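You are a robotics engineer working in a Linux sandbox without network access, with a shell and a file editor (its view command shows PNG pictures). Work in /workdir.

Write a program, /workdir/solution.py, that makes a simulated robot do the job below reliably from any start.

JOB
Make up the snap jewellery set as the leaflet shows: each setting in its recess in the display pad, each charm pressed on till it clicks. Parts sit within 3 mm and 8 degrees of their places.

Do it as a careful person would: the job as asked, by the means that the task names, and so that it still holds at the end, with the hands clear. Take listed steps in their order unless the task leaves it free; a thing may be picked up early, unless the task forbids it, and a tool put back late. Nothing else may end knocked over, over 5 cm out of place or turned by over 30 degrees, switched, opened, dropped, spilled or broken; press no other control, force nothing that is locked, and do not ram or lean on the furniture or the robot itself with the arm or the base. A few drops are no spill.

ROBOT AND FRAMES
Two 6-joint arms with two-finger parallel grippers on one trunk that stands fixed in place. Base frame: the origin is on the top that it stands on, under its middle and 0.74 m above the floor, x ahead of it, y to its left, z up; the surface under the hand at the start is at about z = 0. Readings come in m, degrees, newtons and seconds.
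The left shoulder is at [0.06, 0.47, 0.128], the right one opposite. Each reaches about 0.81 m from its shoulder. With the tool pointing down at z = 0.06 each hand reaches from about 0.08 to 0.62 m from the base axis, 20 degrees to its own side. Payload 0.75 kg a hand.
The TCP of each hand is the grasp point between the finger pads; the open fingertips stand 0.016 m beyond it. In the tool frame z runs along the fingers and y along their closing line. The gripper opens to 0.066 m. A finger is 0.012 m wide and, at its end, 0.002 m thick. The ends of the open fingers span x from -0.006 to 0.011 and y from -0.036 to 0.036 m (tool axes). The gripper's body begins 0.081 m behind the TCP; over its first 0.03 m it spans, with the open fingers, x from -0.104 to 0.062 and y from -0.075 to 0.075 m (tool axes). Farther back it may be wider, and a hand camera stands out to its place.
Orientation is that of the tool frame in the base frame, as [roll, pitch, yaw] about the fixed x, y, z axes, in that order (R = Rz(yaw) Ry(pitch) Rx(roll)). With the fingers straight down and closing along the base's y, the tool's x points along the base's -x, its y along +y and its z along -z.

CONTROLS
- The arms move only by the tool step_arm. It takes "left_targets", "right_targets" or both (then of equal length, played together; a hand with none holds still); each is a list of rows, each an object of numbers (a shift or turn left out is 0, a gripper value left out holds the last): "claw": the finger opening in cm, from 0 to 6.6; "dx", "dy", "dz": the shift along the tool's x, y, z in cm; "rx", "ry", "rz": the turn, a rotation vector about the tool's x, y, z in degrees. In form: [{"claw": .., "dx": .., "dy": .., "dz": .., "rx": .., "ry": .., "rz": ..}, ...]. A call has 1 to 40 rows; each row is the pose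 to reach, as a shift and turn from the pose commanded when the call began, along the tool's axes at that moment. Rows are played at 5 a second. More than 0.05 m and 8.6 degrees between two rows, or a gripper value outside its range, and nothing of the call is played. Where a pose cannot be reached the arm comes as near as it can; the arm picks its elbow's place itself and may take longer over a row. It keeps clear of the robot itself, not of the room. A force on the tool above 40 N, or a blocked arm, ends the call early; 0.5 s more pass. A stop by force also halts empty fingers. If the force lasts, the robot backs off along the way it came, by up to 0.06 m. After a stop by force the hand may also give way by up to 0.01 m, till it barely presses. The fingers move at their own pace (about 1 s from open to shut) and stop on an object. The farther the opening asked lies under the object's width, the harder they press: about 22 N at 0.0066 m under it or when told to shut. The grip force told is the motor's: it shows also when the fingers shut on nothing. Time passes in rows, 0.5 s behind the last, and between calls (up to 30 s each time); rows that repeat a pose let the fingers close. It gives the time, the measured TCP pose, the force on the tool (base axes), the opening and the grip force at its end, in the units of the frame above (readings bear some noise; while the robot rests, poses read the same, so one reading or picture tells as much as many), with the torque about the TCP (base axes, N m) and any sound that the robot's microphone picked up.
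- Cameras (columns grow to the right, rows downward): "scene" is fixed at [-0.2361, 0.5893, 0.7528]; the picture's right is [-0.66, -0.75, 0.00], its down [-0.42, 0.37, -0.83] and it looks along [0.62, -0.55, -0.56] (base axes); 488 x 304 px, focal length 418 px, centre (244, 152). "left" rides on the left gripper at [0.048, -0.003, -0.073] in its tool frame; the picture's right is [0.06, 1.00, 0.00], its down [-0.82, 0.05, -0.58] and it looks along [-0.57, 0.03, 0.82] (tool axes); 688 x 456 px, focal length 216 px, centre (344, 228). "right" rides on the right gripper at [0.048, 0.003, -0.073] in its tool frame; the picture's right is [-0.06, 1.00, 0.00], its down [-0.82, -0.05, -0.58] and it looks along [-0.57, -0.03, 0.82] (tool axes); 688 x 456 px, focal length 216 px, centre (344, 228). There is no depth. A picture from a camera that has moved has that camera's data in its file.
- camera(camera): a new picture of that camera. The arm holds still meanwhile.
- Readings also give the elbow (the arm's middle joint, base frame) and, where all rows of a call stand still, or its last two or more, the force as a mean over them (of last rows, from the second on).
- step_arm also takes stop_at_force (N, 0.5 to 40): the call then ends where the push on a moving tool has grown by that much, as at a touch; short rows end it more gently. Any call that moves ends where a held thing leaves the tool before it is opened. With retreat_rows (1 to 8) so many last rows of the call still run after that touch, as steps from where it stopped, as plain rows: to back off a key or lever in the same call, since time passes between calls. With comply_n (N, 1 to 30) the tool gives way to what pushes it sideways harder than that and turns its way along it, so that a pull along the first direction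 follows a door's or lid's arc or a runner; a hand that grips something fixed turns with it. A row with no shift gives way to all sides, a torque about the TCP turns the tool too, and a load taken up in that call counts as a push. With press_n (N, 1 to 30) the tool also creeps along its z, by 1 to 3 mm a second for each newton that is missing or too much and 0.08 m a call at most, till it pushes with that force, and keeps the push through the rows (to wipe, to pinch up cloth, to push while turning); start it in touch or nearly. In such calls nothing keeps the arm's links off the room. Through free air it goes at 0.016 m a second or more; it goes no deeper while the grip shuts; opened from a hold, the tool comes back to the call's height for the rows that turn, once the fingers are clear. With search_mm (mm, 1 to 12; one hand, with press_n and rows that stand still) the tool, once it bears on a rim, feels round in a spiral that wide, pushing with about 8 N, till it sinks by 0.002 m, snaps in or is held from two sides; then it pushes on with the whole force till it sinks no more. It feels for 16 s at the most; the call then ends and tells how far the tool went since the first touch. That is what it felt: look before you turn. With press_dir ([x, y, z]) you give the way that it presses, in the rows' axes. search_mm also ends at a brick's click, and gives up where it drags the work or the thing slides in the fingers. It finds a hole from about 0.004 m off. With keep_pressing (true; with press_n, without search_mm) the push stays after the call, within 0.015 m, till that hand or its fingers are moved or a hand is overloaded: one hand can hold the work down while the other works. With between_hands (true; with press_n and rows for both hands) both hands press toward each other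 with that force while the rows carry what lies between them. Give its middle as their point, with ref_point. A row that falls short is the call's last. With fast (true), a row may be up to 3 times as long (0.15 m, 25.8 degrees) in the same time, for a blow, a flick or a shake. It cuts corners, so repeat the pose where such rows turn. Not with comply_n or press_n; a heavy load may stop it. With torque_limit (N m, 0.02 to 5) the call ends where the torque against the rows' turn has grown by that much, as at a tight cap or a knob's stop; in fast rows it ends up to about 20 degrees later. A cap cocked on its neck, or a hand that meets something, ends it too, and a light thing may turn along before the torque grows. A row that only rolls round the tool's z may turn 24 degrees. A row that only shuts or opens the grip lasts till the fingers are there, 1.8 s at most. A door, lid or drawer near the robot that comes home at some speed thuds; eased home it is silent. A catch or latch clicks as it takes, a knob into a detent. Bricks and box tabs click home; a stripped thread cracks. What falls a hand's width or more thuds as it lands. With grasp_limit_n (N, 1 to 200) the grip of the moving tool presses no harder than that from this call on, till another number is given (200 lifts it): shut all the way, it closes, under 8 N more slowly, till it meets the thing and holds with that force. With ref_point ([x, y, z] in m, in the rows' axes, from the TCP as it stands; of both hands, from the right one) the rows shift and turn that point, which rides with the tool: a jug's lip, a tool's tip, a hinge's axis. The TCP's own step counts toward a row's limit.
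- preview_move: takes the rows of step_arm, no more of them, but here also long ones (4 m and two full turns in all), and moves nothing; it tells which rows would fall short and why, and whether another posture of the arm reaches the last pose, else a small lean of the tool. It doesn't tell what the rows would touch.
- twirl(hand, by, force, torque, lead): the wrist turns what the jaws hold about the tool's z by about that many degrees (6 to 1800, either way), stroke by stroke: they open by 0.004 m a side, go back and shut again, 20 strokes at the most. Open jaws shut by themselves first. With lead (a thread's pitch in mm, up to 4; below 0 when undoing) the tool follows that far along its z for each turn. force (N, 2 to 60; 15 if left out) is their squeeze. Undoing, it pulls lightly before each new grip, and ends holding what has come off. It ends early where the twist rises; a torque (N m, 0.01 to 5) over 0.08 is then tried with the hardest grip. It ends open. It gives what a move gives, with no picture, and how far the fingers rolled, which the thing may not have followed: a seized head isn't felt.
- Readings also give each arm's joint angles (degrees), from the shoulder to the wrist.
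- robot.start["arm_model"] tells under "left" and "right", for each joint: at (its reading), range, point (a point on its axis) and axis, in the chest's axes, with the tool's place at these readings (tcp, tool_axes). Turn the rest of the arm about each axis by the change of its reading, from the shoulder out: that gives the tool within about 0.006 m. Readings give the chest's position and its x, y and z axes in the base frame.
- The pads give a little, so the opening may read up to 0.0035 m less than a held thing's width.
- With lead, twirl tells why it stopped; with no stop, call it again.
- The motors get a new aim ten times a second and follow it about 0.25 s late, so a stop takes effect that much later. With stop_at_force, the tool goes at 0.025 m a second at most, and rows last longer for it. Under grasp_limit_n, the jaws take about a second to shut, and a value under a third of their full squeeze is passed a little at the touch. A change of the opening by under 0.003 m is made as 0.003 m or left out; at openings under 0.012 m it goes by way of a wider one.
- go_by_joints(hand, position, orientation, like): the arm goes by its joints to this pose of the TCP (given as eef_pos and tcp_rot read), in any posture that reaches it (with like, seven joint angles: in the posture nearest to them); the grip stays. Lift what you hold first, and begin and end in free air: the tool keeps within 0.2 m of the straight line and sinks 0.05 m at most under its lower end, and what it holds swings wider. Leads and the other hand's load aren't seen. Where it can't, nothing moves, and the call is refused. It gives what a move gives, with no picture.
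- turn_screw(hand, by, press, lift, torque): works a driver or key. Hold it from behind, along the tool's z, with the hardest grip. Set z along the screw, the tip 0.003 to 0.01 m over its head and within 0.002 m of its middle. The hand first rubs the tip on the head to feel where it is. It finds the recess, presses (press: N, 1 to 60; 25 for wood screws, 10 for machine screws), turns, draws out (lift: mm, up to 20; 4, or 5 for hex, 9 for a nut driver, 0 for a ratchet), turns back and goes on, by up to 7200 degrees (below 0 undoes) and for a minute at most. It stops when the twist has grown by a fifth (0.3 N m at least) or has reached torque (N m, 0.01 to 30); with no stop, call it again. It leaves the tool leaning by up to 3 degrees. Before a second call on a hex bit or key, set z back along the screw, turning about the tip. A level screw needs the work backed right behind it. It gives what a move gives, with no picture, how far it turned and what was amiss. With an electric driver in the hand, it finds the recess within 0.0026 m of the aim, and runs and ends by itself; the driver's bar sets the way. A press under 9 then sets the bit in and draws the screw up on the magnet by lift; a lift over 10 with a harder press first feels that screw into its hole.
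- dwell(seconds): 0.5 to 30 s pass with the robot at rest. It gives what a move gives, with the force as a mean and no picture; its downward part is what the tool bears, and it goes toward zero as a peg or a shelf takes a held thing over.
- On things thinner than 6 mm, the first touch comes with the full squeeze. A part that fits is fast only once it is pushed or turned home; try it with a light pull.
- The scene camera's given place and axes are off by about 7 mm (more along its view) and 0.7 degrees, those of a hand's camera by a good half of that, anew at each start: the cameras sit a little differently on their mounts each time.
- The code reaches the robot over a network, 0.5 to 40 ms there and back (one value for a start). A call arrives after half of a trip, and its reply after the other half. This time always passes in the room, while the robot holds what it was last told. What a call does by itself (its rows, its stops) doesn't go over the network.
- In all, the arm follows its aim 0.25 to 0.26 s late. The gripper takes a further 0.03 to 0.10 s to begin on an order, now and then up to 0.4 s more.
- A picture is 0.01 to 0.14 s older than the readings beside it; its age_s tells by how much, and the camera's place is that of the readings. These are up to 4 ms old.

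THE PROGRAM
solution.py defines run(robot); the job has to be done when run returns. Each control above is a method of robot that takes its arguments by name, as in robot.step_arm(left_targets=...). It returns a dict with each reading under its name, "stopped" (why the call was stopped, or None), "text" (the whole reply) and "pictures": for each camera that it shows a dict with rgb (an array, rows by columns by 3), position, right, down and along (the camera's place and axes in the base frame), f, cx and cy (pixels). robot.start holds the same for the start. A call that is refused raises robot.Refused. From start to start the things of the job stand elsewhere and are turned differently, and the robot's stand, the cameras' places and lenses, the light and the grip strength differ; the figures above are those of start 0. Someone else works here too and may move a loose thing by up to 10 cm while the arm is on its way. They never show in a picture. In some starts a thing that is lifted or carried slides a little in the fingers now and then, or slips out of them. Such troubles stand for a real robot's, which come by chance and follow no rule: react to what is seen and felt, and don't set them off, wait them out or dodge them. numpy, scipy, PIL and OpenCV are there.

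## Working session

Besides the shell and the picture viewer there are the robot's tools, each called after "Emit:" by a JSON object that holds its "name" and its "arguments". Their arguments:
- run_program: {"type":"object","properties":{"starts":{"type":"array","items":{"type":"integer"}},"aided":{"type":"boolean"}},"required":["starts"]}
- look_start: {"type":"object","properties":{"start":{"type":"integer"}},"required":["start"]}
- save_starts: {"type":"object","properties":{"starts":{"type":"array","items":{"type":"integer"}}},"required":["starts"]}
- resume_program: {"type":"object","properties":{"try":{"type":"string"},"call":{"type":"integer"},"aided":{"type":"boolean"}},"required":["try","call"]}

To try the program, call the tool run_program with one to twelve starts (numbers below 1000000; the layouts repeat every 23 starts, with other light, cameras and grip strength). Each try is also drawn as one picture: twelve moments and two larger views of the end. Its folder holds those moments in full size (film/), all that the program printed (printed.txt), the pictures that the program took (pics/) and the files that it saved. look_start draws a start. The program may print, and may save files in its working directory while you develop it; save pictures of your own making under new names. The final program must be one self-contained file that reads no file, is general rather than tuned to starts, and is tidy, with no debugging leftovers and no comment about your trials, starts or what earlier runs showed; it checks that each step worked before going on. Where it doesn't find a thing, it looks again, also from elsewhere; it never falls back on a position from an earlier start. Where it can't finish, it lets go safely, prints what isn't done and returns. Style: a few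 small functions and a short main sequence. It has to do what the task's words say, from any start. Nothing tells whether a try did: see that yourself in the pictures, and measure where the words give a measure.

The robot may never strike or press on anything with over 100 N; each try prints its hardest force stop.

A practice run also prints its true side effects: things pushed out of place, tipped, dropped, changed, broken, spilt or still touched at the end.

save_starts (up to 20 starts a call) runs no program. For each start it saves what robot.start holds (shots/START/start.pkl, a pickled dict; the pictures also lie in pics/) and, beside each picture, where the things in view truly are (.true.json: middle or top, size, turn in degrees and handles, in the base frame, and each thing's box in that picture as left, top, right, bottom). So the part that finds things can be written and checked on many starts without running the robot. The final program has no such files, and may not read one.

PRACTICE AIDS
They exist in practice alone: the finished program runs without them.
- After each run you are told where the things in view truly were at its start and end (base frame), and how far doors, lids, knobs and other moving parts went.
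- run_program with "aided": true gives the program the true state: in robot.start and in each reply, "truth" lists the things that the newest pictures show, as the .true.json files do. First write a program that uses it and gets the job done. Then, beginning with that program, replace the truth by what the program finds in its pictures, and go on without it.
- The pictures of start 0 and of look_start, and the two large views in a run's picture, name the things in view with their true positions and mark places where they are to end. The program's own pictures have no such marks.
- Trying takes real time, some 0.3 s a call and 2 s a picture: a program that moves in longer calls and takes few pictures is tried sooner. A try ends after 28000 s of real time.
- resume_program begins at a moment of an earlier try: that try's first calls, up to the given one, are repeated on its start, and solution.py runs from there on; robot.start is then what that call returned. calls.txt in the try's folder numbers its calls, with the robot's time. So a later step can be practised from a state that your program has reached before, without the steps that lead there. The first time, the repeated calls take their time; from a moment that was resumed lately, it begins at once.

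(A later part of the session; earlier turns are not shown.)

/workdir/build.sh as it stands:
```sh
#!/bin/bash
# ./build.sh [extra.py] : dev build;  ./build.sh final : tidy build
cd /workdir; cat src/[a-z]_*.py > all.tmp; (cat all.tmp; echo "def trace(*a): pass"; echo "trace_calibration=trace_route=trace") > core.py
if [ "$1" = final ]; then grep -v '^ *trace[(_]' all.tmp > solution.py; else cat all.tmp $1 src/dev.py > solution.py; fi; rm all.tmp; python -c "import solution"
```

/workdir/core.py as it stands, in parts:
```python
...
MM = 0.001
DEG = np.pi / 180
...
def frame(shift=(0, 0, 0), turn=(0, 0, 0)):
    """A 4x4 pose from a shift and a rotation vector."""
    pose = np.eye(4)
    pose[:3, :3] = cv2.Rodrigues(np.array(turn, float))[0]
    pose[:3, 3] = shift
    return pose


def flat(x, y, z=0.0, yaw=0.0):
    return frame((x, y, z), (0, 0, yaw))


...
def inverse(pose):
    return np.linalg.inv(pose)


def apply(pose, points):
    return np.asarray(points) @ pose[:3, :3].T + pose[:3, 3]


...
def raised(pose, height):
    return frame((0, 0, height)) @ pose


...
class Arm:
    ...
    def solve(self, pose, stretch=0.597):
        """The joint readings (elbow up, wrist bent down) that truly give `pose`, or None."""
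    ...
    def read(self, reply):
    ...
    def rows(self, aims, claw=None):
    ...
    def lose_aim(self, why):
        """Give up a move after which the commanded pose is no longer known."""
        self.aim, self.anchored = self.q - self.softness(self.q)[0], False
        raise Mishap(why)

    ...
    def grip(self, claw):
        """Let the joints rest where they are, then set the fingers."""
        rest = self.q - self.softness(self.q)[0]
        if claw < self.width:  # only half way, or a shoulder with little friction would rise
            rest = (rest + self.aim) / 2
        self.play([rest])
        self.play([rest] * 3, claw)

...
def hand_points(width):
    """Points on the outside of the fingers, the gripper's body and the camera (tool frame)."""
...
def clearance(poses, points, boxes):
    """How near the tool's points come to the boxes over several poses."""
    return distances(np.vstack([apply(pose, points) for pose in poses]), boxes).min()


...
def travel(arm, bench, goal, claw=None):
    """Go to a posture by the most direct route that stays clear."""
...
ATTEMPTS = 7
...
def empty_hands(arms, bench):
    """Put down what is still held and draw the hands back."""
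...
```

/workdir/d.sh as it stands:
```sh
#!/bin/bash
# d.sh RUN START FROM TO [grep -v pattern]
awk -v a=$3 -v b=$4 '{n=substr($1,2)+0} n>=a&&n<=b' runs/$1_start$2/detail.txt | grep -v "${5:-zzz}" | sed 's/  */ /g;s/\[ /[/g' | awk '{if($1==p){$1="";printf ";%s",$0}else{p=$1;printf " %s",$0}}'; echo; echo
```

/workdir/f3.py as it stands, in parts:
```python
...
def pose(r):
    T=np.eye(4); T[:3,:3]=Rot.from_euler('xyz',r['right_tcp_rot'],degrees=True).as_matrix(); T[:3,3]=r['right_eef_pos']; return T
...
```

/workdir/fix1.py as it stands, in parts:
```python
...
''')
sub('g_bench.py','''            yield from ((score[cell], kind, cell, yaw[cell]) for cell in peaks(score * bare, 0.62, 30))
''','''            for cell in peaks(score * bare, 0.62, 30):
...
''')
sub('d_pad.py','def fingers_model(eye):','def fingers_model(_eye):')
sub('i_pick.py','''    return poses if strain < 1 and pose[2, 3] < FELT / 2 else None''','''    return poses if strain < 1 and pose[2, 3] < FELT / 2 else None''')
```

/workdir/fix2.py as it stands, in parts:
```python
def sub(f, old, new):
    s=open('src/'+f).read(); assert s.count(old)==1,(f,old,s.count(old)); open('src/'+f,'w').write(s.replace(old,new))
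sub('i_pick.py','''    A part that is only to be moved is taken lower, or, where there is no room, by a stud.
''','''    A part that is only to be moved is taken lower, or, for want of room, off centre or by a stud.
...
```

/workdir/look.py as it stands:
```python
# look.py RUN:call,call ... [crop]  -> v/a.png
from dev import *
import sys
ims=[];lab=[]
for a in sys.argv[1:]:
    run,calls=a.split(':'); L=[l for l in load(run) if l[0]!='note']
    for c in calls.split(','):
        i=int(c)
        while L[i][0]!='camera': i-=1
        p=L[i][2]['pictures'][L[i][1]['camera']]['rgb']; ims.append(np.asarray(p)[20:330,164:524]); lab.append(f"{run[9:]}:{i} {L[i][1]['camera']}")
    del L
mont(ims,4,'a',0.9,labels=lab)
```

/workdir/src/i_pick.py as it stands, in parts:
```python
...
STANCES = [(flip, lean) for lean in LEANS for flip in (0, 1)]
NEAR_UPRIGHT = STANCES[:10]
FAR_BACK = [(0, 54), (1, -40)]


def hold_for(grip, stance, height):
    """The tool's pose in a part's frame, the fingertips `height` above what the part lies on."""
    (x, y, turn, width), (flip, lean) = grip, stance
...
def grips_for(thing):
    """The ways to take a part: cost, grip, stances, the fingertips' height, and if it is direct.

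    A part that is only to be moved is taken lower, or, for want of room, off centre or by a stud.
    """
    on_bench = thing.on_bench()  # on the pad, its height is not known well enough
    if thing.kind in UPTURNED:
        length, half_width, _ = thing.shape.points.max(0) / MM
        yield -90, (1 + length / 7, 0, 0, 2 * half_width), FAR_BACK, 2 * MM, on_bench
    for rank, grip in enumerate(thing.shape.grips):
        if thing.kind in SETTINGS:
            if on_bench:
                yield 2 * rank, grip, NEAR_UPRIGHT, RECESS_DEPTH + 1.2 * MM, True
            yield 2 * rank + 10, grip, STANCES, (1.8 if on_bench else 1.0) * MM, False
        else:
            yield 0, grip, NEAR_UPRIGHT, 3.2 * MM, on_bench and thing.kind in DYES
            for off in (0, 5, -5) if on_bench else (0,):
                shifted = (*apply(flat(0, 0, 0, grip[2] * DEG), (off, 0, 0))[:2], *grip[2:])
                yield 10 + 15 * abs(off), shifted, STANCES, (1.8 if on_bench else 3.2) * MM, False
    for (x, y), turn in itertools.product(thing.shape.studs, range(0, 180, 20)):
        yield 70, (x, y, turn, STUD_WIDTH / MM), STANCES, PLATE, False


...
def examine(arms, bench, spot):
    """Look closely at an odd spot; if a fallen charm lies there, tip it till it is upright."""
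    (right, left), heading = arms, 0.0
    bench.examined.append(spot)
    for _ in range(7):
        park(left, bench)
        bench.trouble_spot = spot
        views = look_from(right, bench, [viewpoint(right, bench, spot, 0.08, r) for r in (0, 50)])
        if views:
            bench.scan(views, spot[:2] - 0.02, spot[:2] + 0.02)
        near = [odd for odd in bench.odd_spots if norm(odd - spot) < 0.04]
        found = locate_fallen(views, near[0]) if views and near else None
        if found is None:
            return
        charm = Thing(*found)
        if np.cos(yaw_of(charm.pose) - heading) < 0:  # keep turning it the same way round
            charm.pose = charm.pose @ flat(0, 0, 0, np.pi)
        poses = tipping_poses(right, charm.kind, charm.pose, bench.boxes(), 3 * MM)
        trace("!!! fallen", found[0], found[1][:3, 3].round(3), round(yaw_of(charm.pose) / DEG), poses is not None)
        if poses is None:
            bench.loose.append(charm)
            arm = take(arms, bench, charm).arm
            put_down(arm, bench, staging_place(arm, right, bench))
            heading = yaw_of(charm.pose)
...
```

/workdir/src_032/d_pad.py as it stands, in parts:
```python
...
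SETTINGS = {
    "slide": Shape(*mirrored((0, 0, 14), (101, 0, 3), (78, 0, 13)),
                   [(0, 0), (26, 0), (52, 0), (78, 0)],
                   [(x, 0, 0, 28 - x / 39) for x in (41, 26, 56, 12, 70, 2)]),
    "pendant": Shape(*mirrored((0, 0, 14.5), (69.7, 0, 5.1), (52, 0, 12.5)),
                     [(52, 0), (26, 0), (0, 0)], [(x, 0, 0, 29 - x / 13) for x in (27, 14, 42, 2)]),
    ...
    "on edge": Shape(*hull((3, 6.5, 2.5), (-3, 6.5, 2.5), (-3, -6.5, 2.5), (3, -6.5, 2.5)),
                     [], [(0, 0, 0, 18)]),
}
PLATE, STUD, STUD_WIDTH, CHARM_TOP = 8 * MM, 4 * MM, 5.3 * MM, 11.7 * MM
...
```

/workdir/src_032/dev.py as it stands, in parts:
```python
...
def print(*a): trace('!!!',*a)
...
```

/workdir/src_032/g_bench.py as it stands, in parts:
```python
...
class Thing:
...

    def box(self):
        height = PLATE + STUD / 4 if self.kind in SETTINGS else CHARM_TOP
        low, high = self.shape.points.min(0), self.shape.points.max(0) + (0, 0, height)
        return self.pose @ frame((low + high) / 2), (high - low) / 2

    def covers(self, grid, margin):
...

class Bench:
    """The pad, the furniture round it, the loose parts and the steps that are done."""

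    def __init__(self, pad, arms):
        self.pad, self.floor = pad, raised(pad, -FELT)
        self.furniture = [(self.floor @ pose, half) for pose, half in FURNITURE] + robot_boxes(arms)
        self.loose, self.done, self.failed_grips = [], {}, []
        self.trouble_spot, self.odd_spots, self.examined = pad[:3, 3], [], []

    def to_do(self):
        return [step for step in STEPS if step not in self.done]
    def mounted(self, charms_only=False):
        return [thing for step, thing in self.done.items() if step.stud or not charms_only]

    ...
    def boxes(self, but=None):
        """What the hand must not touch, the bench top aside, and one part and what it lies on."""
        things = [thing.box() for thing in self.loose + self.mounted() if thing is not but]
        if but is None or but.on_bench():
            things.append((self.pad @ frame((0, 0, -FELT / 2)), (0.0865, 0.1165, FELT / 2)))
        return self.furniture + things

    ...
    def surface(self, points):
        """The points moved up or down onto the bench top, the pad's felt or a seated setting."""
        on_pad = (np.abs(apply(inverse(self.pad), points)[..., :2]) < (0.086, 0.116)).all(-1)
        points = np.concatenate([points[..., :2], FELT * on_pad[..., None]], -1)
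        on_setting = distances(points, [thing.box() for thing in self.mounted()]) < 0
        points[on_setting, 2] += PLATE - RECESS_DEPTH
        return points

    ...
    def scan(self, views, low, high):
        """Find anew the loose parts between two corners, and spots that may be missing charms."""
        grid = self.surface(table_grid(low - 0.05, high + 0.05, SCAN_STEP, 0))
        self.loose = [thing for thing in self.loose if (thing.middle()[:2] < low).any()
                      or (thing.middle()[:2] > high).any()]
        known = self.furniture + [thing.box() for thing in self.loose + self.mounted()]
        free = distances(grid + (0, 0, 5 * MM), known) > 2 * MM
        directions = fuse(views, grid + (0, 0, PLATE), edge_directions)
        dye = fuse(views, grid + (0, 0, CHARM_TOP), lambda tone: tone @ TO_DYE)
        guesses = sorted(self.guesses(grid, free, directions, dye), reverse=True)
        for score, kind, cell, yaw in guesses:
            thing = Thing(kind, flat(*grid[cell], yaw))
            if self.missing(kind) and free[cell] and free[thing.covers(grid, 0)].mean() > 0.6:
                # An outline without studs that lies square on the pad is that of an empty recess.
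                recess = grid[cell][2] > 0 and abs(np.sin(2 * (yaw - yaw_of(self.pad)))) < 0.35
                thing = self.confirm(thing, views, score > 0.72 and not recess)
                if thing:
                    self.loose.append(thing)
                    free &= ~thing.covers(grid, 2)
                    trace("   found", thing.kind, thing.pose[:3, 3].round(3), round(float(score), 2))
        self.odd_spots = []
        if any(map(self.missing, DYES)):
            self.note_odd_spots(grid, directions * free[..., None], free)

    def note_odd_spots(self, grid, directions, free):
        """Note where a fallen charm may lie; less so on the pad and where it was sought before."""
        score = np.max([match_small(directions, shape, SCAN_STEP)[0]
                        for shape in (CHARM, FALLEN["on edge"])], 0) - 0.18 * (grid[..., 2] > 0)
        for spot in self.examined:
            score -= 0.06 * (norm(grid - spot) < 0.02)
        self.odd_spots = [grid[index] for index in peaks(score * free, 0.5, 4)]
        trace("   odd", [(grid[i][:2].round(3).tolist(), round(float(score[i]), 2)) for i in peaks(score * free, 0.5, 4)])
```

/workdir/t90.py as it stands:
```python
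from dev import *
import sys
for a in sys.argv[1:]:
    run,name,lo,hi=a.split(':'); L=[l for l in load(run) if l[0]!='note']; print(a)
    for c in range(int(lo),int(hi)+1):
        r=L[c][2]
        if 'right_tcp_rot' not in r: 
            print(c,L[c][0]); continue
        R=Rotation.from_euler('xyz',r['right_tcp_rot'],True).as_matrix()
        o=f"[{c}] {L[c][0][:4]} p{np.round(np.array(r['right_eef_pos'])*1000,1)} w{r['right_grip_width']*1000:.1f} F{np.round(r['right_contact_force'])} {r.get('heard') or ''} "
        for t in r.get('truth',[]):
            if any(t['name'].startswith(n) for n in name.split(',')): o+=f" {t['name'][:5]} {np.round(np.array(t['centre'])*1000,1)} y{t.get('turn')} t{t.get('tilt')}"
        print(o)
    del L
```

```bash
cd /workdir && grep -n "\.box()" src/*.py && cat > fix3.py <<'EOF'
exec(open('fix2.py').read().split("sub('i_pick")[0])
sub('g_bench.py','''    def box(self):
        height = PLATE + STUD / 4 if self.kind in SETTINGS else CHARM_TOP
        low, high = self.shape.points.min(0), self.shape.points.max(0) + (0, 0, height)
        return self.pose @ frame((low + high) / 2), (high - low) / 2
''','''    def boxes(self):
        """What it fills; a setting tapers, so it has a box for each third of its length."""
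        count, height = (3, PLATE + STUD / 4) if self.kind in SETTINGS else (1, CHARM_TOP)
        x, y, _ = self.shape.points.T
        half = np.ptp(x) / count / 2
        for middle in x.min() + half * np.arange(1, 2 * count, 2):
            side = y[np.abs(x - middle) < half + 2 * MM].max()
            yield self.pose @ flat(middle, 0, height / 2), (half, side, height / 2)
''')
sub('g_bench.py','''

class Bench:''','''

def boxes_of(things):
    return [box for thing in things for box in thing.boxes()]


class Bench:''')
sub('g_bench.py','''[thing.box() for thing in self.loose + self.mounted() if thing is not but]''','''boxes_of(thing for thing in self.loose + self.mounted() if thing is not but)''')
sub('g_bench.py','''[thing.box() for thing in self.mounted()]''','''boxes_of(self.mounted())''')
sub('g_bench.py','''[thing.box() for thing in self.loose + self.mounted()]''','''boxes_of(self.loose + self.mounted())''')
sub('g_bench.py','''less so on the pad and where it was sought before.''','''less so on the pad and where none was found.''')
sub('d_pad.py','''[], [(0, 0, 0, 18)]),''','''[], [(0, 0, 0, 18), (0, 0, 90, 11.5)]),''')
sub('i_pick.py','''            for off in (0, 5, -5) if on_bench else (0,):
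                shifted = (*apply(flat(0, 0, 0, grip[2] * DEG), (off, 0, 0))[:2], *grip[2:])
                yield 10 + 15 * abs(off), shifted, STANCES, (1.8 if on_bench else 3.2) * MM, False
''','''            for cost, off, height in OFF_THE_BENCH if on_bench else OFF_THE_PAD:
                shifted = (*apply(flat(0, 0, 0, grip[2] * DEG), (off, 0, 0))[:2], *grip[2:])
                yield cost, shifted, STANCES, height * MM, False
''')
sub('i_pick.py','''FAR_BACK = [(0, 54), (1, -40)]
''','''FAR_BACK = [(0, 54), (1, -40)]
# Ways to lift a charm that lies badly: cost, and the fingertips' offset and height in mm.
OFF_THE_BENCH = [(10, 0, 1.8), (85, 5, 1.8), (85, -5, 1.8)]
OFF_THE_PAD = [(10, 0, 3.2), (10, 0, 6.5), (85, 4, 6.5), (85, -4, 6.5)]
''')
sub('i_pick.py','''    bench.examined.append(spot)
    for _''','''    for _''')
sub('i_pick.py','''        if found is None:
            return
        charm''','''        if found is None:
            bench.examined.append(spot)
            return
        charm''')
EOF
python fix3.py && ./build.sh && timeout 560 python t94.py 50
```

```text
src/g_bench.py:92:        things = [thing.box() for thing in self.loose + self.mounted() if thing is not but]
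src/g_bench.py:111:        on_setting = distances(points, [thing.box() for thing in self.mounted()]) < 0
src/g_bench.py:154:        known = self.furniture + [thing.box() for thing in self.loose + self.mounted()]
pink 50 bad 0 blind 0 [3.1  3.7  6.15]
on edge 50 bad 0 blind 2 [1.8   2.625 3.2  ]
```

```bash
cd /workdir && cat > exp_pad.py <<'EOF'


# experiment: let charms fall over the pad, to practise finding them there
_ta=take_aim; _n=[0,set()]; _rng=None
def take_aim(arm,bench,pose,setting=None):
    global _rng
    _rng=_rng or np.random.default_rng(int(abs(arm.errors[3])*1e7))
    k=len(bench.done)
    if setting and k%2==1 and k not in _n[1]:
        _n[1].add(k); t=arm.load
        p=apply(bench.pad,(_rng.uniform(-.06,.06),_rng.uniform(-.085,.085),_rng.uniform(0.04,0.09)))
        tool=raised(pose@inverse(t.held),0.05); travel(arm,bench,arm.solve(tool)); tool[:3,3]=p
        q=arm.solve(tool)
        if q is not None and clearance([tool],hand_points(0.03),bench.boxes())>0.01:
            travel(arm,bench,q)
            aims=list(np.linspace(arm.aim,arm.aim+_rng.normal(0,1,6)*(0.03,0,0,0.05,0.05,0.2),4)[1:]); rows=arm.rows(aims)
            for r in rows['right_targets']: r['claw']=min(t.width*100+0.6,6.6)
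            arm.read(arm.robot.step_arm(**rows)); arm.aim=aims[-1]; arm.grip(0)
            arm.lose_aim('DROPPED')
    _ta(arm,bench,pose,setting)
_co=carry_out; ATTEMPTS=5
def carry_out(arms,bench,step):
    try: _co(arms,bench,step)
    except Mishap as e: print('LOST',describe(step)); empty_hands(arms,bench)
_describe=describe
def describe(step): return f'{step.kind[:4]}{step.recess}'
EOF
./build.sh exp_pad.py
```

```text
(no output)
```

Emit:
{"name": "run_program", "arguments": {"starts": [94,95,97,98,99,100,101,102,103,104], "aided": true}}

```text
start 94: the program ran to its end; ended at 1285 s after 807 calls; force stops 0; side effects: none; picture: runs/034_start94/film.png
truly, at the start (base frame, m): hair slide middle [0.532, 0.068, 0.006], turned -178.0 degrees; long pendant middle [0.142, -0.077, 0.006], turned -2.0 degrees; heart brooch middle [0.393, 0.013, 0.006], turned -145.0 degrees; drop earring middle [0.478, 0.157, 0.006], turned 3.0 degrees; drop earring middle [0.503, -0.238, 0.006], turned -22.0 degrees; pink snap charm middle [0.236, -0.261, 0.006], turned -91.0 degrees; white snap charm middle [0.353, -0.352, 0.006], turned 50.0 degrees; blue snap charm middle [0.441, -0.336, 0.006], turned -165.0 degrees; pink snap charm middle [0.495, -0.095, 0.006], turned -9.0 degrees; green snap charm middle [0.256, -0.025, 0.006], turned -102.0 degrees; white snap charm middle [0.45, -0.454, 0.006], turned 174.0 degrees; pink snap charm middle [0.298, -0.36, 0.006], turned -57.0 degrees; green snap charm middle [0.478, -0.363, 0.006], turned 95.0 degrees; white snap charm middle [0.251, -0.115, 0.006], turned -154.0 degrees; yellow snap charm middle [0.173, -0.234, 0.006], turned 80.0 degrees; yellow snap charm middle [0.179, -0.337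, 0.006], turned 94.0 degrees
truly, at the end (base frame, m): hair slide middle [0.426, -0.226, 0.021], turned -89.0 degrees; long pendant middle [0.351, -0.19, 0.021], turned -89.0 degrees; heart brooch middle [0.41, -0.118, 0.021], turned -90.0 degrees; drop earring middle [0.335, -0.253, 0.021], turned -90.0 degrees; drop earring middle [0.335, -0.129, 0.021], turned -90.0 degrees; pink snap charm middle [0.426, -0.181, 0.029], turned -106.0 degrees; white snap charm middle [0.347, -0.19, 0.029], turned 36.0 degrees; blue snap charm middle [0.427, -0.233, 0.029], turned 102.0 degrees; pink snap charm middle [0.427, -0.259, 0.029], turned 80.0 degrees; green snap charm middle [0.321, -0.19, 0.029], turned 44.0 degrees; white snap charm middle [0.399, -0.118, 0.029], turned -7.0 degrees; pink snap charm middle [0.373, -0.19, 0.029], turned -53.0 degrees; blue snap charm middle [0.424, -0.104, 0.029], turned 125.0 degrees; green snap charm middle [0.424, -0.133, 0.029], turned 139.0 degrees; white snap charm middle [0.426, -0.207, 0.029], turned -138.0 degrees; yellow snap charm middle [0.328, -0.129, 0.029], turned 76.0 degrees
251 pink0: DROPPED
332 blue0: DROPPED
440 pink1: DROPPED
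524 gree1: DROPPED
537 fallen upturned [ 0.339 -0.217  0.018] -37 False
556 fallen upturned [ 0.229 -0.217  0.   ] -37 True
575 fallen on edge [ 0.233 -0.222  0.   ] -32 True
646 gree2: DROPPED
725 yell3: DROPPED
807 All done.
real 1770 cpu 178 calls 987

start 95: the program ran to its end; ended at 1412 s after 875 calls; force stops 0; side effects: none; picture: runs/034_start95/film.png
truly, at the start (base frame, m): hair slide middle [0.222, -0.027, 0.006], turned 177.0 degrees; long pendant middle [0.404, 0.07, 0.006], turned -86.0 degrees; heart brooch middle [0.363, 0.003, 0.006], turned -90.0 degrees; drop earring middle [0.221, 0.066, 0.006], turned -175.0 degrees; drop earring middle [0.317, 0.07, 0.006], turned -85.0 degrees; pink snap charm middle [0.236, -0.248, 0.006], turned 5.0 degrees; white snap charm middle [0.562, -0.443, 0.006], turned -141.0 degrees; blue snap charm middle [0.357, -0.348, 0.006], turned 81.0 degrees; pink snap charm middle [0.391, -0.502, 0.006], turned 146.0 degrees; green snap charm middle [0.177, -0.238, 0.006], turned -85.0 degrees; white snap charm middle [0.317, -0.381, 0.006], turned -126.0 degrees; pink snap charm middle [0.472, -0.347, 0.006], turned -164.0 degrees; blue snap charm middle [0.213, -0.172, 0.006], turned -20.0 degrees; green snap charm middle [0.233, -0.375, 0.006], turned 79.0 degrees; white snap charm middle [0.318, -0.463, 0.006], turned 45.0 degrees; yellow snap charm middle [0.172, -0.353, 0.006], turned 44.0 degrees
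truly, at the end (base frame, m): hair slide middle [0.427, -0.227, 0.021], turned -90.0 degrees; long pendant middle [0.352, -0.191, 0.021], turned -90.0 degrees; heart brooch middle [0.411, -0.119, 0.021], turned -90.0 degrees; drop earring middle [0.335, -0.252, 0.021], turned -88.0 degrees; drop earring middle [0.335, -0.129, 0.021], turned -91.0 degrees; pink snap charm middle [0.374, -0.191, 0.029], turned -169.0 degrees; white snap charm middle [0.4, -0.119, 0.029], turned -142.0 degrees; blue snap charm middle [0.425, -0.104, 0.029], turned 175.0 degrees; pink snap charm middle [0.427, -0.26, 0.029], turned -108.0 degrees; green snap charm middle [0.322, -0.191, 0.029], turned -173.0 degrees; white snap charm middle [0.427, -0.208, 0.029], turned -51.0 degrees; pink snap charm middle [0.427, -0.182, 0.029], turned -150.0 degrees; blue snap charm middle [0.427, -0.234, 0.029], turned -5.0 degrees; green snap charm middle [0.425, -0.133, 0.029], turned -174.0 degrees; white snap charm middle [0.348, -0.191, 0.029], turned 60.0 degrees; yellow snap charm middle [0.328, -0.253, 0.029], turned 32.0 degrees
234 pink0: DROPPED
301 blue0: DROPPED
320 blue0: stopped in row 3 (right hand): the held thing left the tool
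446 fallen upturned [ 0.364 -0.254  0.018] 43 False
466 fallen upturned [ 0.374 -0.376  0.   ] 27 True
481 fallen on edge [ 0.371 -0.372  0.   ] 104 True
510 pink1: DROPPED
523 fallen upturned [ 0.361 -0.291  0.018] 0 False
543 fallen upturned [ 0.353 -0.376  0.   ] 0 True
558 fallen on edge [ 0.354 -0.38   0.   ] -76 True
625 gree1: DROPPED
721 gree2: DROPPED
804 yell3: DROPPED
875 All done.
real 1997 cpu 253 calls 1082

start 97: the program ran to its end; ended at 1558 s after 962 calls; force stops 0; side effects: none; picture: runs/034_start97/film.png
truly, at the start (base frame, m): hair slide middle [0.491, 0.028, 0.006], turned -102.0 degrees; long pendant middle [0.382, -0.006, 0.006], turned 175.0 degrees; heart brooch middle [0.233, -0.114, 0.006], turned -121.0 degrees; drop earring middle [0.188, -0.019, 0.006], turned 70.0 degrees; drop earring middle [0.32, 0.011, 0.006], turned 113.0 degrees; pink snap charm middle [0.347, -0.539, 0.006], turned 153.0 degrees; white snap charm middle [0.186, -0.346, 0.006], turned -85.0 degrees; blue snap charm middle [0.272, -0.545, 0.006], turned -153.0 degrees; pink snap charm middle [0.28, -0.381, 0.006], turned -170.0 degrees; green snap charm middle [0.377, -0.382, 0.006], turned -82.0 degrees; white snap charm middle [0.219, -0.281, 0.006], turned -130.0 degrees; pink snap charm middle [0.353, -0.42, 0.006], turned 127.0 degrees; blue snap charm middle [0.539, -0.445, 0.006], turned 165.0 degrees; green snap charm middle [0.387, -0.468, 0.006], turned 59.0 degrees; white snap charm middle [0.488, -0.163, 0.006], turned -2.0 degrees; yellow snap charm middle [0.197, -0.215, 0.006], turned 138.0 degrees
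truly, at the end (base frame, m): hair slide middle [0.428, -0.226, 0.021], turned -90.0 degrees; long pendant middle [0.352, -0.19, 0.021], turned -90.0 degrees; heart brooch middle [0.411, -0.119, 0.021], turned -90.0 degrees; drop earring middle [0.335, -0.253, 0.021], turned -91.0 degrees; drop earring middle [0.336, -0.128, 0.021], turned -87.0 degrees; pink snap charm middle [0.373, -0.19, 0.029], turned -70.0 degrees; white snap charm middle [0.347, -0.19, 0.029], turned -130.0 degrees; blue snap charm middle [0.425, -0.104, 0.029], turned -93.0 degrees; pink snap charm middle [0.428, -0.181, 0.029], turned -131.0 degrees; green snap charm middle [0.321, -0.19, 0.029], turned -75.0 degrees; white snap charm middle [0.4, -0.119, 0.029], turned -129.0 degrees; pink snap charm middle [0.428, -0.259, 0.029], turned -159.0 degrees; blue snap charm middle [0.428, -0.233, 0.029], turned -165.0 degrees; green snap charm middle [0.426, -0.229, 0.04], turned 114.0 degrees; white snap charm middle [0.428, -0.207, 0.029], turned 89.0 degrees; yellow snap charm middle [0.329, -0.252, 0.029], turned 125.0 degrees
199 pink0: DROPPED
276 blue0: DROPPED
361 pink1: DROPPED
374 fallen upturned [ 0.321 -0.167  0.018] 79 False
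393 fallen upturned [ 0.241 -0.168  0.   ] 64 True
408 fallen on edge [ 0.244 -0.174  0.   ] -32 True
480 gree1: DROPPED
557 gree2: DROPPED
620 gree2: it was not found
684 gree2: it was not found
748 gree2: it was not found
812 gree2: it was not found
812 LOST gree2
872 yell4: DROPPED
885 fallen upturned [ 0.3   -0.248  0.018] 64 False
904 fallen upturned [ 0.22  -0.251  0.   ] 27 True
919 fallen on edge [ 0.226 -0.252  0.   ] -32 True
962 Not done: blue0; gree2
real 2283 cpu 327 calls 1244

start 98: the program ran to its end; ended at 1183 s after 755 calls; force stops 0; side effects: none; picture: runs/034_start98/film.png
truly, at the start (base frame, m): hair slide middle [0.472, 0.029, 0.006], turned -66.0 degrees; long pendant middle [0.26, 0.021, 0.006], turned -2.0 degrees; heart brooch middle [0.355, 0.025, 0.006], turned 26.0 degrees; drop earring middle [0.186, -0.227, 0.006], turned 56.0 degrees; drop earring middle [0.215, -0.31, 0.006], turned -70.0 degrees; pink snap charm middle [0.249, -0.139, 0.006], turned -17.0 degrees; white snap charm middle [0.398, -0.346, 0.006], turned 153.0 degrees; pink snap charm middle [0.42, -0.407, 0.006], turned -30.0 degrees; green snap charm middle [0.088, -0.311, 0.006], turned -96.0 degrees; white snap charm middle [0.59, -0.479, 0.006], turned -42.0 degrees; pink snap charm middle [0.483, -0.356, 0.006], turned 68.0 degrees; blue snap charm middle [0.499, -0.165, 0.006], turned 166.0 degrees; green snap charm middle [0.505, -0.268, 0.006], turned 132.0 degrees; white snap charm middle [0.317, -0.4, 0.006], turned -180.0 degrees; yellow snap charm middle [0.503, -0.306, 0.006], turned -175.0 degrees; yellow snap charm middle [0.373, -0.448, 0.006], turned 52.0 degrees
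truly, at the end (base frame, m): hair slide middle [0.428, -0.226, 0.021], turned -90.0 degrees; long pendant middle [0.352, -0.19, 0.021], turned -90.0 degrees; heart brooch middle [0.412, -0.118, 0.021], turned -90.0 degrees; drop earring middle [0.336, -0.128, 0.021], turned -89.0 degrees; drop earring middle [0.335, -0.252, 0.021], turned -92.0 degrees; pink snap charm middle [0.428, -0.181, 0.029], turned -64.0 degrees; white snap charm middle [0.428, -0.207, 0.029], turned -146.0 degrees; blue snap charm middle [0.426, -0.104, 0.029], turned 21.0 degrees; pink snap charm middle [0.374, -0.19, 0.029], turned -11.0 degrees; green snap charm middle [0.425, -0.133, 0.029], turned -35.0 degrees; white snap charm middle [0.4, -0.118, 0.029], turned -27.0 degrees; pink snap charm middle [0.428, -0.259, 0.029], turned 129.0 degrees; blue snap charm middle [0.428, -0.233, 0.029], turned -180.0 degrees; green snap charm middle [0.322, -0.19, 0.029], turned 17.0 degrees; white snap charm middle [0.348, -0.19, 0.029], turned 165.0 degrees; yellow snap charm middle [0.33, -0.128, 0.029], turned 152.0 degrees
230 pink0: DROPPED
310 blue0: DROPPED
339 blue0: it is no longer there
402 pink1: DROPPED
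415 fallen on edge [ 0.434 -0.096  0.018] -4 False
436 fallen on edge [ 0.299 -0.006  0.   ] -32 True
518 gree1: DROPPED
598 gree2: DROPPED
677 yell3: DROPPED
755 All done.
real 1651 cpu 168 calls 921

start 99: the program ran to its end; ended at 1366 s after 830 calls; force stops 0; side effects: none; picture: runs/034_start99/film.png
truly, at the start (base frame, m): hair slide middle [0.604, 0.088, 0.006], turned 31.0 degrees; long pendant middle [0.437, -0.015, 0.006], turned -64.0 degrees; heart brooch middle [0.324, 0.012, 0.006], turned 105.0 degrees; drop earring middle [0.175, 0.08, 0.006], turned -112.0 degrees; drop earring middle [0.129, -0.031, 0.006], turned 55.0 degrees; white snap charm middle [0.597, -0.475, 0.006], turned 151.0 degrees; blue snap charm middle [0.361, -0.376, 0.006], turned -123.0 degrees; pink snap charm middle [0.228, -0.465, 0.006], turned -115.0 degrees; green snap charm middle [0.175, -0.161, 0.006], turned -105.0 degrees; white snap charm middle [0.296, -0.347, 0.006], turned -74.0 degrees; pink snap charm middle [0.336, -0.468, 0.006], turned -157.0 degrees; blue snap charm middle [0.315, -0.387, 0.006], turned -76.0 degrees; green snap charm middle [0.246, -0.309, 0.006], turned -45.0 degrees; white snap charm middle [0.423, -0.478, 0.006], turned 58.0 degrees; yellow snap charm middle [0.467, -0.351, 0.006], turned 43.0 degrees; yellow snap charm middle [0.412, -0.338, 0.006], turned 55.0 degrees
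truly, at the end (base frame, m): hair slide middle [0.427, -0.226, 0.021], turned -90.0 degrees; long pendant middle [0.352, -0.19, 0.021], turned -90.0 degrees; heart brooch middle [0.411, -0.119, 0.021], turned -90.0 degrees; drop earring middle [0.336, -0.252, 0.021], turned -91.0 degrees; drop earring middle [0.335, -0.128, 0.021], turned -89.0 degrees; pink snap charm middle [0.427, -0.181, 0.029], turned -27.0 degrees; white snap charm middle [0.4, -0.119, 0.029], turned -149.0 degrees; blue snap charm middle [0.427, -0.233, 0.029], turned -143.0 degrees; pink snap charm middle [0.374, -0.19, 0.029], turned 11.0 degrees; green snap charm middle [0.322, -0.19, 0.029], turned 31.0 degrees; white snap charm middle [0.427, -0.207, 0.029], turned -44.0 degrees; pink snap charm middle [0.427, -0.259, 0.029], turned -23.0 degrees; blue snap charm middle [0.425, -0.104, 0.029], turned -72.0 degrees; green snap charm middle [0.425, -0.133, 0.029], turned -15.0 degrees; white snap charm middle [0.348, -0.19, 0.029], turned 58.0 degrees; yellow snap charm middle [0.33, -0.252, 0.029], turned 56.0 degrees
156 hear2: stopped in row 6 (right hand): the held thing left the tool
254 pink0: DROPPED
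335 blue0: DROPPED
392 pink0: stopped in row 8 (right hand): the held thing left the tool
434 pink1: DROPPED
447 fallen upturned [ 0.404 -0.16   0.018] 64 False
466 fallen upturned [ 0.232 -0.161  0.   ] 122 True
482 fallen on edge [ 0.236 -0.166  0.   ] -32 True
554 gree1: DROPPED
662 gree2: DROPPED
752 yell3: DROPPED
830 All done.
real 1882 cpu 230 calls 1019

start 100: the program ran to its end; ended at 1238 s after 747 calls; force stops 0; side effects: none; picture: runs/034_start100/film.png
truly, at the start (base frame, m): hair slide middle [0.434, 0.065, 0.006], turned 175.0 degrees; long pendant middle [0.331, -0.004, 0.006], turned -89.0 degrees; heart brooch middle [0.26, -0.072, 0.006], turned -22.0 degrees; drop earring middle [0.079, -0.043, 0.006], turned 38.0 degrees; drop earring middle [0.104, -0.211, 0.006], turned -148.0 degrees; pink snap charm middle [0.13, -0.356, 0.006], turned 80.0 degrees; white snap charm middle [0.396, -0.212, 0.006], turned 55.0 degrees; blue snap charm middle [0.313, -0.483, 0.006], turned -154.0 degrees; pink snap charm middle [-0.022, -0.31, 0.006], turned 45.0 degrees; green snap charm middle [0.292, -0.387, 0.006], turned 163.0 degrees; white snap charm middle [0.353, -0.38, 0.006], turned 93.0 degrees; pink snap charm middle [0.207, -0.481, 0.006], turned 15.0 degrees; blue snap charm middle [0.337, -0.533, 0.006], turned 119.0 degrees; green snap charm middle [0.533, -0.541, 0.006], turned -165.0 degrees; white snap charm middle [0.395, -0.549, 0.006], turned 50.0 degrees; yellow snap charm middle [0.383, -0.42, 0.006], turned 164.0 degrees
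truly, at the end (base frame, m): hair slide middle [0.327, -0.277, 0.021], turned -90.0 degrees; long pendant middle [0.252, -0.241, 0.021], turned -90.0 degrees; heart brooch middle [0.311, -0.169, 0.021], turned -90.0 degrees; drop earring middle [0.236, -0.303, 0.021], turned -87.0 degrees; drop earring middle [0.235, -0.179, 0.021], turned -90.0 degrees; pink snap charm middle [0.328, -0.232, 0.029], turned -76.0 degrees; white snap charm middle [0.328, -0.258, 0.029], turned 85.0 degrees; blue snap charm middle [0.327, -0.284, 0.029], turned -15.0 degrees; green snap charm middle [0.221, -0.24, 0.029], turned 25.0 degrees; white snap charm middle [0.247, -0.241, 0.029], turned 18.0 degrees; pink snap charm middle [0.327, -0.31, 0.029], turned 105.0 degrees; blue snap charm middle [0.325, -0.154, 0.029], turned 179.0 degrees; green snap charm middle [0.325, -0.183, 0.029], turned -43.0 degrees; white snap charm middle [0.3, -0.169, 0.029], turned 65.0 degrees; yellow snap charm middle [0.229, -0.303, 0.029], turned -165.0 degrees; yellow snap charm middle [0.229, -0.179, 0.029], turned -4.0 degrees
220 pink0: DROPPED
295 blue0: DROPPED
380 pink1: DROPPED
393 fallen upturned [ 0.296 -0.316  0.018] 0 False
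412 fallen upturned [ 0.339 -0.462  0.   ] -26 True
428 fallen on edge [ 0.337 -0.458  0.   ] 87 True
498 gree1: DROPPED
583 gree2: DROPPED
672 yell3: DROPPED
747 All done.
real 1788 cpu 201 calls 908

start 101: the program ran to its end; ended at 1244 s after 783 calls; force stops 0; side effects: none; picture: runs/034_start101/film.png
truly, at the start (base frame, m): hair slide middle [0.46, 0.034, 0.006], turned -134.0 degrees; long pendant middle [0.296, -0.002, 0.006], turned -33.0 degrees; heart brooch middle [0.201, -0.248, 0.006], turned -153.0 degrees; drop earring middle [0.127, 0.047, 0.006], turned -156.0 degrees; drop earring middle [0.496, -0.182, 0.006], turned -10.0 degrees; pink snap charm middle [0.359, -0.45, 0.006], turned -109.0 degrees; white snap charm middle [0.223, -0.166, 0.006], turned 94.0 degrees; blue snap charm middle [0.42, -0.466, 0.006], turned -40.0 degrees; pink snap charm middle [0.208, -0.471, 0.006], turned 48.0 degrees; green snap charm middle [0.268, -0.381, 0.006], turned -26.0 degrees; white snap charm middle [0.404, -0.512, 0.006], turned 143.0 degrees; pink snap charm middle [0.375, -0.334, 0.006], turned -8.0 degrees; blue snap charm middle [0.492, -0.481, 0.006], turned -170.0 degrees; green snap charm middle [0.267, -0.579, 0.006], turned 54.0 degrees; white snap charm middle [0.294, -0.52, 0.006], turned -117.0 degrees; yellow snap charm middle [0.187, -0.341, 0.006], turned 116.0 degrees
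truly, at the end (base frame, m): hair slide middle [0.428, -0.225, 0.021], turned -89.0 degrees; long pendant middle [0.352, -0.19, 0.021], turned -89.0 degrees; heart brooch middle [0.411, -0.118, 0.021], turned -90.0 degrees; drop earring middle [0.336, -0.251, 0.021], turned -92.0 degrees; drop earring middle [0.336, -0.128, 0.021], turned -91.0 degrees; pink snap charm middle [0.428, -0.258, 0.029], turned -33.0 degrees; white snap charm middle [0.428, -0.206, 0.029], turned 124.0 degrees; blue snap charm middle [0.428, -0.232, 0.029], turned 132.0 degrees; pink snap charm middle [0.374, -0.189, 0.029], turned 152.0 degrees; green snap charm middle [0.425, -0.133, 0.029], turned 77.0 degrees; white snap charm middle [0.348, -0.19, 0.029], turned 143.0 degrees; pink snap charm middle [0.427, -0.18, 0.029], turned -47.0 degrees; blue snap charm middle [0.425, -0.104, 0.029], turned -125.0 degrees; green snap charm middle [0.322, -0.19, 0.029], turned 114.0 degrees; white snap charm middle [0.4, -0.118, 0.029], turned 78.0 degrees; yellow snap charm middle [0.33, -0.251, 0.029], turned 119.0 degrees
122 hear2: stopped in row 5 (right hand): the held thing left the tool
214 pink0: DROPPED
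294 blue0: DROPPED
374 pink1: DROPPED
432 pink1: it did not snap on
510 gree1: DROPPED
615 gree2: DROPPED
702 yell3: DROPPED
783 All done.
real 1749 cpu 187 calls 959

start 102: the program ran to its end; ended at 1237 s after 791 calls; force stops 0; side effects: none; picture: runs/034_start102/film.png
truly, at the start (base frame, m): hair slide middle [0.498, 0.059, 0.006], turned -94.0 degrees; long pendant middle [0.363, -0.001, 0.006], turned -170.0 degrees; heart brooch middle [0.295, -0.025, 0.006], turned -91.0 degrees; drop earring middle [0.234, -0.173, 0.006], turned 9.0 degrees; drop earring middle [0.17, -0.177, 0.006], turned 144.0 degrees; pink snap charm middle [0.363, -0.349, 0.006], turned -178.0 degrees; white snap charm middle [0.488, -0.152, 0.006], turned 117.0 degrees; blue snap charm middle [0.269, -0.36, 0.006], turned -112.0 degrees; pink snap charm middle [0.334, -0.464, 0.006], turned -161.0 degrees; green snap charm middle [0.476, -0.492, 0.006], turned -148.0 degrees; white snap charm middle [0.225, -0.519, 0.006], turned 101.0 degrees; pink snap charm middle [0.116, -0.266, 0.006], turned 132.0 degrees; blue snap charm middle [0.23, -0.246, 0.006], turned 109.0 degrees; green snap charm middle [0.342, -0.559, 0.006], turned -28.0 degrees; white snap charm middle [0.504, -0.374, 0.006], turned -85.0 degrees; yellow snap charm middle [0.227, -0.392, 0.006], turned 15.0 degrees
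truly, at the end (base frame, m): hair slide middle [0.426, -0.227, 0.021], turned -90.0 degrees; long pendant middle [0.352, -0.19, 0.021], turned -90.0 degrees; heart brooch middle [0.411, -0.119, 0.021], turned -90.0 degrees; drop earring middle [0.335, -0.128, 0.021], turned -90.0 degrees; drop earring middle [0.335, -0.252, 0.021], turned -90.0 degrees; pink snap charm middle [0.426, -0.182, 0.029], turned 79.0 degrees; white snap charm middle [0.426, -0.208, 0.029], turned -167.0 degrees; blue snap charm middle [0.424, -0.104, 0.029], turned -97.0 degrees; pink snap charm middle [0.374, -0.19, 0.029], turned 133.0 degrees; green snap charm middle [0.322, -0.19, 0.029], turned 60.0 degrees; white snap charm middle [0.399, -0.119, 0.029], turned 115.0 degrees; pink snap charm middle [0.426, -0.26, 0.029], turned 133.0 degrees; blue snap charm middle [0.426, -0.234, 0.029], turned -146.0 degrees; green snap charm middle [0.424, -0.133, 0.029], turned 41.0 degrees; white snap charm middle [0.348, -0.19, 0.029], turned -115.0 degrees; yellow snap charm middle [0.329, -0.128, 0.029], turned 53.0 degrees
225 pink0: DROPPED
309 blue0: DROPPED
387 pink1: DROPPED
400 fallen upturned [ 0.382 -0.254  0.018] 48 False
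420 fallen upturned [ 0.379 -0.366  0.   ] 95 True
435 fallen on edge [ 0.38  -0.371  0.   ] -63 True
514 gree1: DROPPED
635 gree2: DROPPED
719 yell3: DROPPED
791 All done.
real 1680 cpu 184 calls 968

start 103: the program ran to its end; ended at 1428 s after 892 calls; force stops 0; side effects: none; picture: runs/034_start103/film.png
truly, at the start (base frame, m): hair slide middle [0.444, -0.089, 0.006], turned -86.0 degrees; long pendant middle [0.333, 0.01, 0.006], turned -80.0 degrees; heart brooch middle [0.314, -0.072, 0.006], turned -80.0 degrees; drop earring middle [0.081, -0.021, 0.006], turned 92.0 degrees; drop earring middle [0.131, -0.131, 0.006], turned 20.0 degrees; pink snap charm middle [0.167, -0.308, 0.006], turned 26.0 degrees; white snap charm middle [0.425, -0.438, 0.006], turned 93.0 degrees; blue snap charm middle [0.157, -0.25, 0.006], turned -13.0 degrees; pink snap charm middle [0.284, -0.614, 0.006], turned 3.0 degrees; green snap charm middle [0.132, -0.195, 0.006], turned 87.0 degrees; white snap charm middle [0.456, -0.278, 0.006], turned -165.0 degrees; pink snap charm middle [0.284, -0.448, 0.006], turned -107.0 degrees; blue snap charm middle [0.208, -0.268, 0.006], turned 161.0 degrees; green snap charm middle [0.207, -0.164, 0.006], turned -147.0 degrees; white snap charm middle [0.579, -0.509, 0.006], turned 19.0 degrees; yellow snap charm middle [0.124, -0.357, 0.006], turned -37.0 degrees
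truly, at the end (base frame, m): hair slide middle [0.376, -0.276, 0.021], turned -90.0 degrees; long pendant middle [0.301, -0.24, 0.021], turned -90.0 degrees; heart brooch middle [0.36, -0.168, 0.021], turned -91.0 degrees; drop earring middle [0.285, -0.301, 0.021], turned -90.0 degrees; drop earring middle [0.285, -0.178, 0.021], turned -91.0 degrees; pink snap charm middle [0.376, -0.231, 0.029], turned -79.0 degrees; white snap charm middle [0.297, -0.24, 0.029], turned 108.0 degrees; blue snap charm middle [0.374, -0.154, 0.029], turned -29.0 degrees; pink snap charm middle [0.323, -0.241, 0.029], turned 33.0 degrees; green snap charm middle [0.374, -0.183, 0.029], turned 87.0 degrees; white snap charm middle [0.376, -0.257, 0.029], turned -135.0 degrees; pink snap charm middle [0.376, -0.309, 0.029], turned -32.0 degrees; blue snap charm middle [0.376, -0.283, 0.029], turned -77.0 degrees; green snap charm middle [0.271, -0.24, 0.029], turned -154.0 degrees; white snap charm middle [0.349, -0.168, 0.029], turned -26.0 degrees; yellow snap charm middle [0.278, -0.178, 0.029], turned -37.0 degrees
180 pink0: DROPPED
254 blue0: DROPPED
337 pink1: DROPPED
418 gree1: DROPPED
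546 yell3: DROPPED
631 yell4: it was not found
695 yell4: it was not found
759 yell4: it was not found
823 yell4: it was not found
887 yell4: it was not found
887 LOST yell4
892 Not done: yell4
real 2236 cpu 303 calls 1176

start 104: the program ran to its end; ended at 1623 s after 1018 calls; force stops 0; side effects: none; picture: runs/034_start104/film.png
truly, at the start (base frame, m): hair slide middle [0.465, 0.014, 0.006], turned -82.0 degrees; long pendant middle [0.367, 0.064, 0.006], turned -100.0 degrees; heart brooch middle [0.364, -0.022, 0.006], turned -103.0 degrees; drop earring middle [0.243, 0.065, 0.006], turned 63.0 degrees; drop earring middle [0.254, -0.026, 0.006], turned -22.0 degrees; pink snap charm middle [0.227, -0.115, 0.006], turned -38.0 degrees; white snap charm middle [0.073, -0.337, 0.006], turned -18.0 degrees; blue snap charm middle [0.263, -0.355, 0.006], turned -146.0 degrees; pink snap charm middle [0.151, -0.307, 0.006], turned 113.0 degrees; green snap charm middle [0.192, -0.389, 0.006], turned -22.0 degrees; white snap charm middle [0.199, -0.178, 0.006], turned -176.0 degrees; pink snap charm middle [0.234, -0.299, 0.006], turned -137.0 degrees; blue snap charm middle [0.494, -0.086, 0.006], turned 147.0 degrees; green snap charm middle [0.305, -0.332, 0.006], turned 166.0 degrees; white snap charm middle [0.499, -0.474, 0.006], turned -179.0 degrees; yellow snap charm middle [0.49, -0.238, 0.006], turned -113.0 degrees
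truly, at the end (base frame, m): hair slide middle [0.426, -0.227, 0.021], turned -90.0 degrees; long pendant middle [0.352, -0.19, 0.021], turned -89.0 degrees; heart brooch middle [0.411, -0.118, 0.021], turned -91.0 degrees; drop earring middle [0.335, -0.253, 0.021], turned -90.0 degrees; drop earring middle [0.335, -0.129, 0.021], turned -88.0 degrees; pink snap charm middle [0.426, -0.182, 0.029], turned -79.0 degrees; white snap charm middle [0.4, -0.118, 0.029], turned 61.0 degrees; blue snap charm middle [0.426, -0.234, 0.029], turned -100.0 degrees; pink snap charm middle [0.373, -0.19, 0.029], turned -108.0 degrees; green snap charm middle [0.425, -0.133, 0.029], turned -8.0 degrees; white snap charm middle [0.426, -0.208, 0.029], turned -146.0 degrees; pink snap charm middle [0.426, -0.26, 0.029], turned -106.0 degrees; blue snap charm middle [0.527, -0.212, 0.009], turned -2.0 degrees; green snap charm middle [0.321, -0.19, 0.029], turned 50.0 degrees; white snap charm middle [0.347, -0.19, 0.029], turned -163.0 degrees; yellow snap charm middle [0.329, -0.129, 0.029], turned -68.0 degrees
250 pink0: DROPPED
328 blue0: DROPPED
399 pink1: DROPPED
478 gree1: DROPPED
579 blue2: it was not found
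641 blue2: it was not found
705 blue2: it was not found
773 blue2: it was not found
841 blue2: it was not found
841 LOST blue2
876 whit2: DROPPED
966 yell4: DROPPED
1018 Not done: blue2
real 2492 cpu 328 calls 1330
```

```bash
cd /workdir && timeout 200 python t90.py 034_start103:yellow:544:560 | cut -c1-200 | grep step | tail -6; timeout 200 python t90.py 034_start103:yellow:560:640 | cut -c1-220 | grep step | awk 'NR%5==0'; ./d.sh 034 103 540 640 "land\|route\|fit\|pad " | cut -c1-2000;  timeout 200 python t90.py 034_start104:blue:1:1018 | grep step | awk '{k=$0; sub(/.*F\[[^]]*\]/,"",k); if(k!=p) print $1,k; p=k}' | grep "52[0-9]\|4[89][0-9]\. *-[12][0-9][0-9]\.\|50[0-9]\." | head -12
```

```text
[552] step p[ 427.2 -109.4  171.6] w66.0 F[-4. -4. -2.]   yello [ 124. -357.    6.] yNone t0 yello [ 363. -168.   33.] yNone t53
[554] step p[ 402.8 -182.   184.8] w66.0 F[4. 4. 0.]   yello [ 124. -357.    6.] yNone t0 yello [ 363. -168.   33.] yNone t53
[556] step p[ 134.4 -339.1   78.9] w66.0 F[1. 2. 0.]   yello [ 124. -357.    6.] yNone t0 yello [ 363. -168.   33.] yNone t53
[558] step p[ 133.  -340.9   36.6] w29.9 F[1. 2. 1.]   yello [ 124. -357.    6.] yNone t0 yello [ 363. -168.   33.] yNone t53
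[559] step p[ 127.4 -350.8   20.1] w29.9 F[-1. -1.  1.]   yello [ 124. -357.    6.] yNone t0 yello [ 363. -168.   33.] yNone t53
[560] step p[ 127.4 -350.7   20.1] w29.9 F[-1. -1.  1.]   yello [ 124. -357.    6.] yNone t0 yello [ 363. -168.   33.] yNone t53
[566] step p[ 283.3 -169.2   52.7] w16.8 F[1. 4. 0.]   yello [ 279. -175.   38.] yNone t1
[571] step p[ 282.1 -171.6   43.8] w16.8 F[ 1.  0. 13.]   yello [ 278. -177.   29.] yNone t1
[576] step p[ 251.6 -510.3  215.1] w65.8 F[2. 1. 1.]   yello [ 278. -178.   29.] yNone t0
[586] step p[329.7  -5.7 221.8] w65.8 F[-0. -2. -1.]   yello [ 278. -178.   29.] yNone t0
[596] step p[  26.1 -252.1  206.1] w65.8 F[-1.  2.  1.]   yello [ 278. -178.   29.] yNone t0
[606] step p[ 405.9 -530.4  214.1] w65.8 F[-2.  1. -2.]   yello [ 278. -178.   29.] yNone t0
[616] step p[332.5 -85.1 216.4] w65.8 F[2. 3. 0.]   yello [ 278. -178.   29.] yNone t0
[626] step p[  74.3 -275.3  205.3] w65.8 F[-0.  3.  1.]   yello [ 278. -178.   29.] yNone t0
[636] step p[ 337.3 -123.2  189.4] w65.8 F[-2. -3. -1.]   yello [ 278. -178.   29.] yNone t0
 [540] grip -1.4 [-1. -0.1 1.4] [546] !!! yell3: DROPPED [549] leaflet 0.54 [0.474 -0.236] 0.0 [555] odd []; yellow right True 14 18 [0.11 -0.357 0. ] [562] grip -1.2 [1.5 -0.1 0.5] [565] held [-0. 0. -0.] [0. -0. -0.] [568] above [-0.3 0.2 -0. ] roll -4 [569] down [-0.2 -0.4 0.2] 4.4 [570] = 43.1 10.1 False [571] = 42.9 13.4 False [572] = 42.0 17.9 True; end [-0.1 -0.5 -1.2] 17.9 True [603] odd [] [631] odd []; !!! yell4: it was not found [633] leaflet 0.55 [0.474 -0.236] 0.0 [639] odd []

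[326]    blue  [ 263. -355.    6.] yNone t0 blue  [ 527. -212.    9.] yNone t90
[348]    blue  [ 263. -356.    6.] yNone t0 blue  [ 527. -212.    9.] yNone t90
[350]    blue  [ 263. -356.   64.] yNone t0 blue  [ 527. -212.    9.] yNone t90
[351]    blue  [ 432. -213.   67.] yNone t0 blue  [ 527. -212.    9.] yNone t90
[353]    blue  [ 427. -233.   38.] yNone t1 blue  [ 527. -212.    9.] yNone t90
[354]    blue  [ 428. -234.   38.] yNone t1 blue  [ 527. -212.    9.] yNone t90
[355]    blue  [ 426. -234.   30.] yNone t1 blue  [ 527. -212.    9.] yNone t90
[357]    blue  [ 427. -234.   29.] yNone t1 blue  [ 527. -212.    9.] yNone t90
[358]  snap  blue  [ 426. -234.   28.] yNone t0 blue  [ 527. -212.    9.] yNone t90
[359]    blue  [ 426. -234.   29.] yNone t0 blue  [ 527. -212.    9.] yNone t90
[372]    blue  [ 426. -234.   29.] yNone t0 blue  [ 527. -212.    9.] yNone t90
[379]    blue  [ 427. -234.   29.] yNone t0 blue  [ 527. -212.    9.] yNone t90
```

```bash
cd /workdir && ./d.sh 034 104 326 350 "land\|route\|fit\|pad " | cut -c1-800; ./d.sh 034 104 515 720 "land\|route\|fit\|pad \|found" | cut -c1-2500; timeout 300 python look.py 034_start104:331,333,335,337 034_start103:549,551,553,555
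```

```text
 [328] !!! blue0: DROPPED [331] leaflet 0.57 [0.539 -0.204] 3.4 [337] found yellow [0.491 -0.229 0. ] 0.51; odd [([0.529, -0.205], 0.53)] [341] odd [([0.474, -0.233], 0.58)]; blue right True 0 18 [0.265 -0.346 0. ] [349] grip -1.1 [-0.3 -0.2 -0.3]

 [515] held [-0.6 0.2 0. ] [0. 0. -0.] [519] above [-0.3 -0.1 0. ] roll 30 [520] down [0.3 0.2 1. ] 6.2 [521] = 42.7 12.4 False [522] = 41.8 13.2 True; end [0.8 0.8 -0.1] 13.2 True [553] odd [] [579] odd [] [581] leaflet 0.57 [0.539 -0.204] 3.4 [587] odd [] [615] odd [([0.683, -0.454], 0.51), ([0.465, -0.071], 0.51)] [641] odd [] [643] leaflet 0.57 [0.539 -0.204] 3.4 [649] odd [] [677] odd [([0.261, 0.258], 0.51)] [705] odd [] [707] leaflet 0.57 [0.539 -0.204] 3.4 [713] odd []
```

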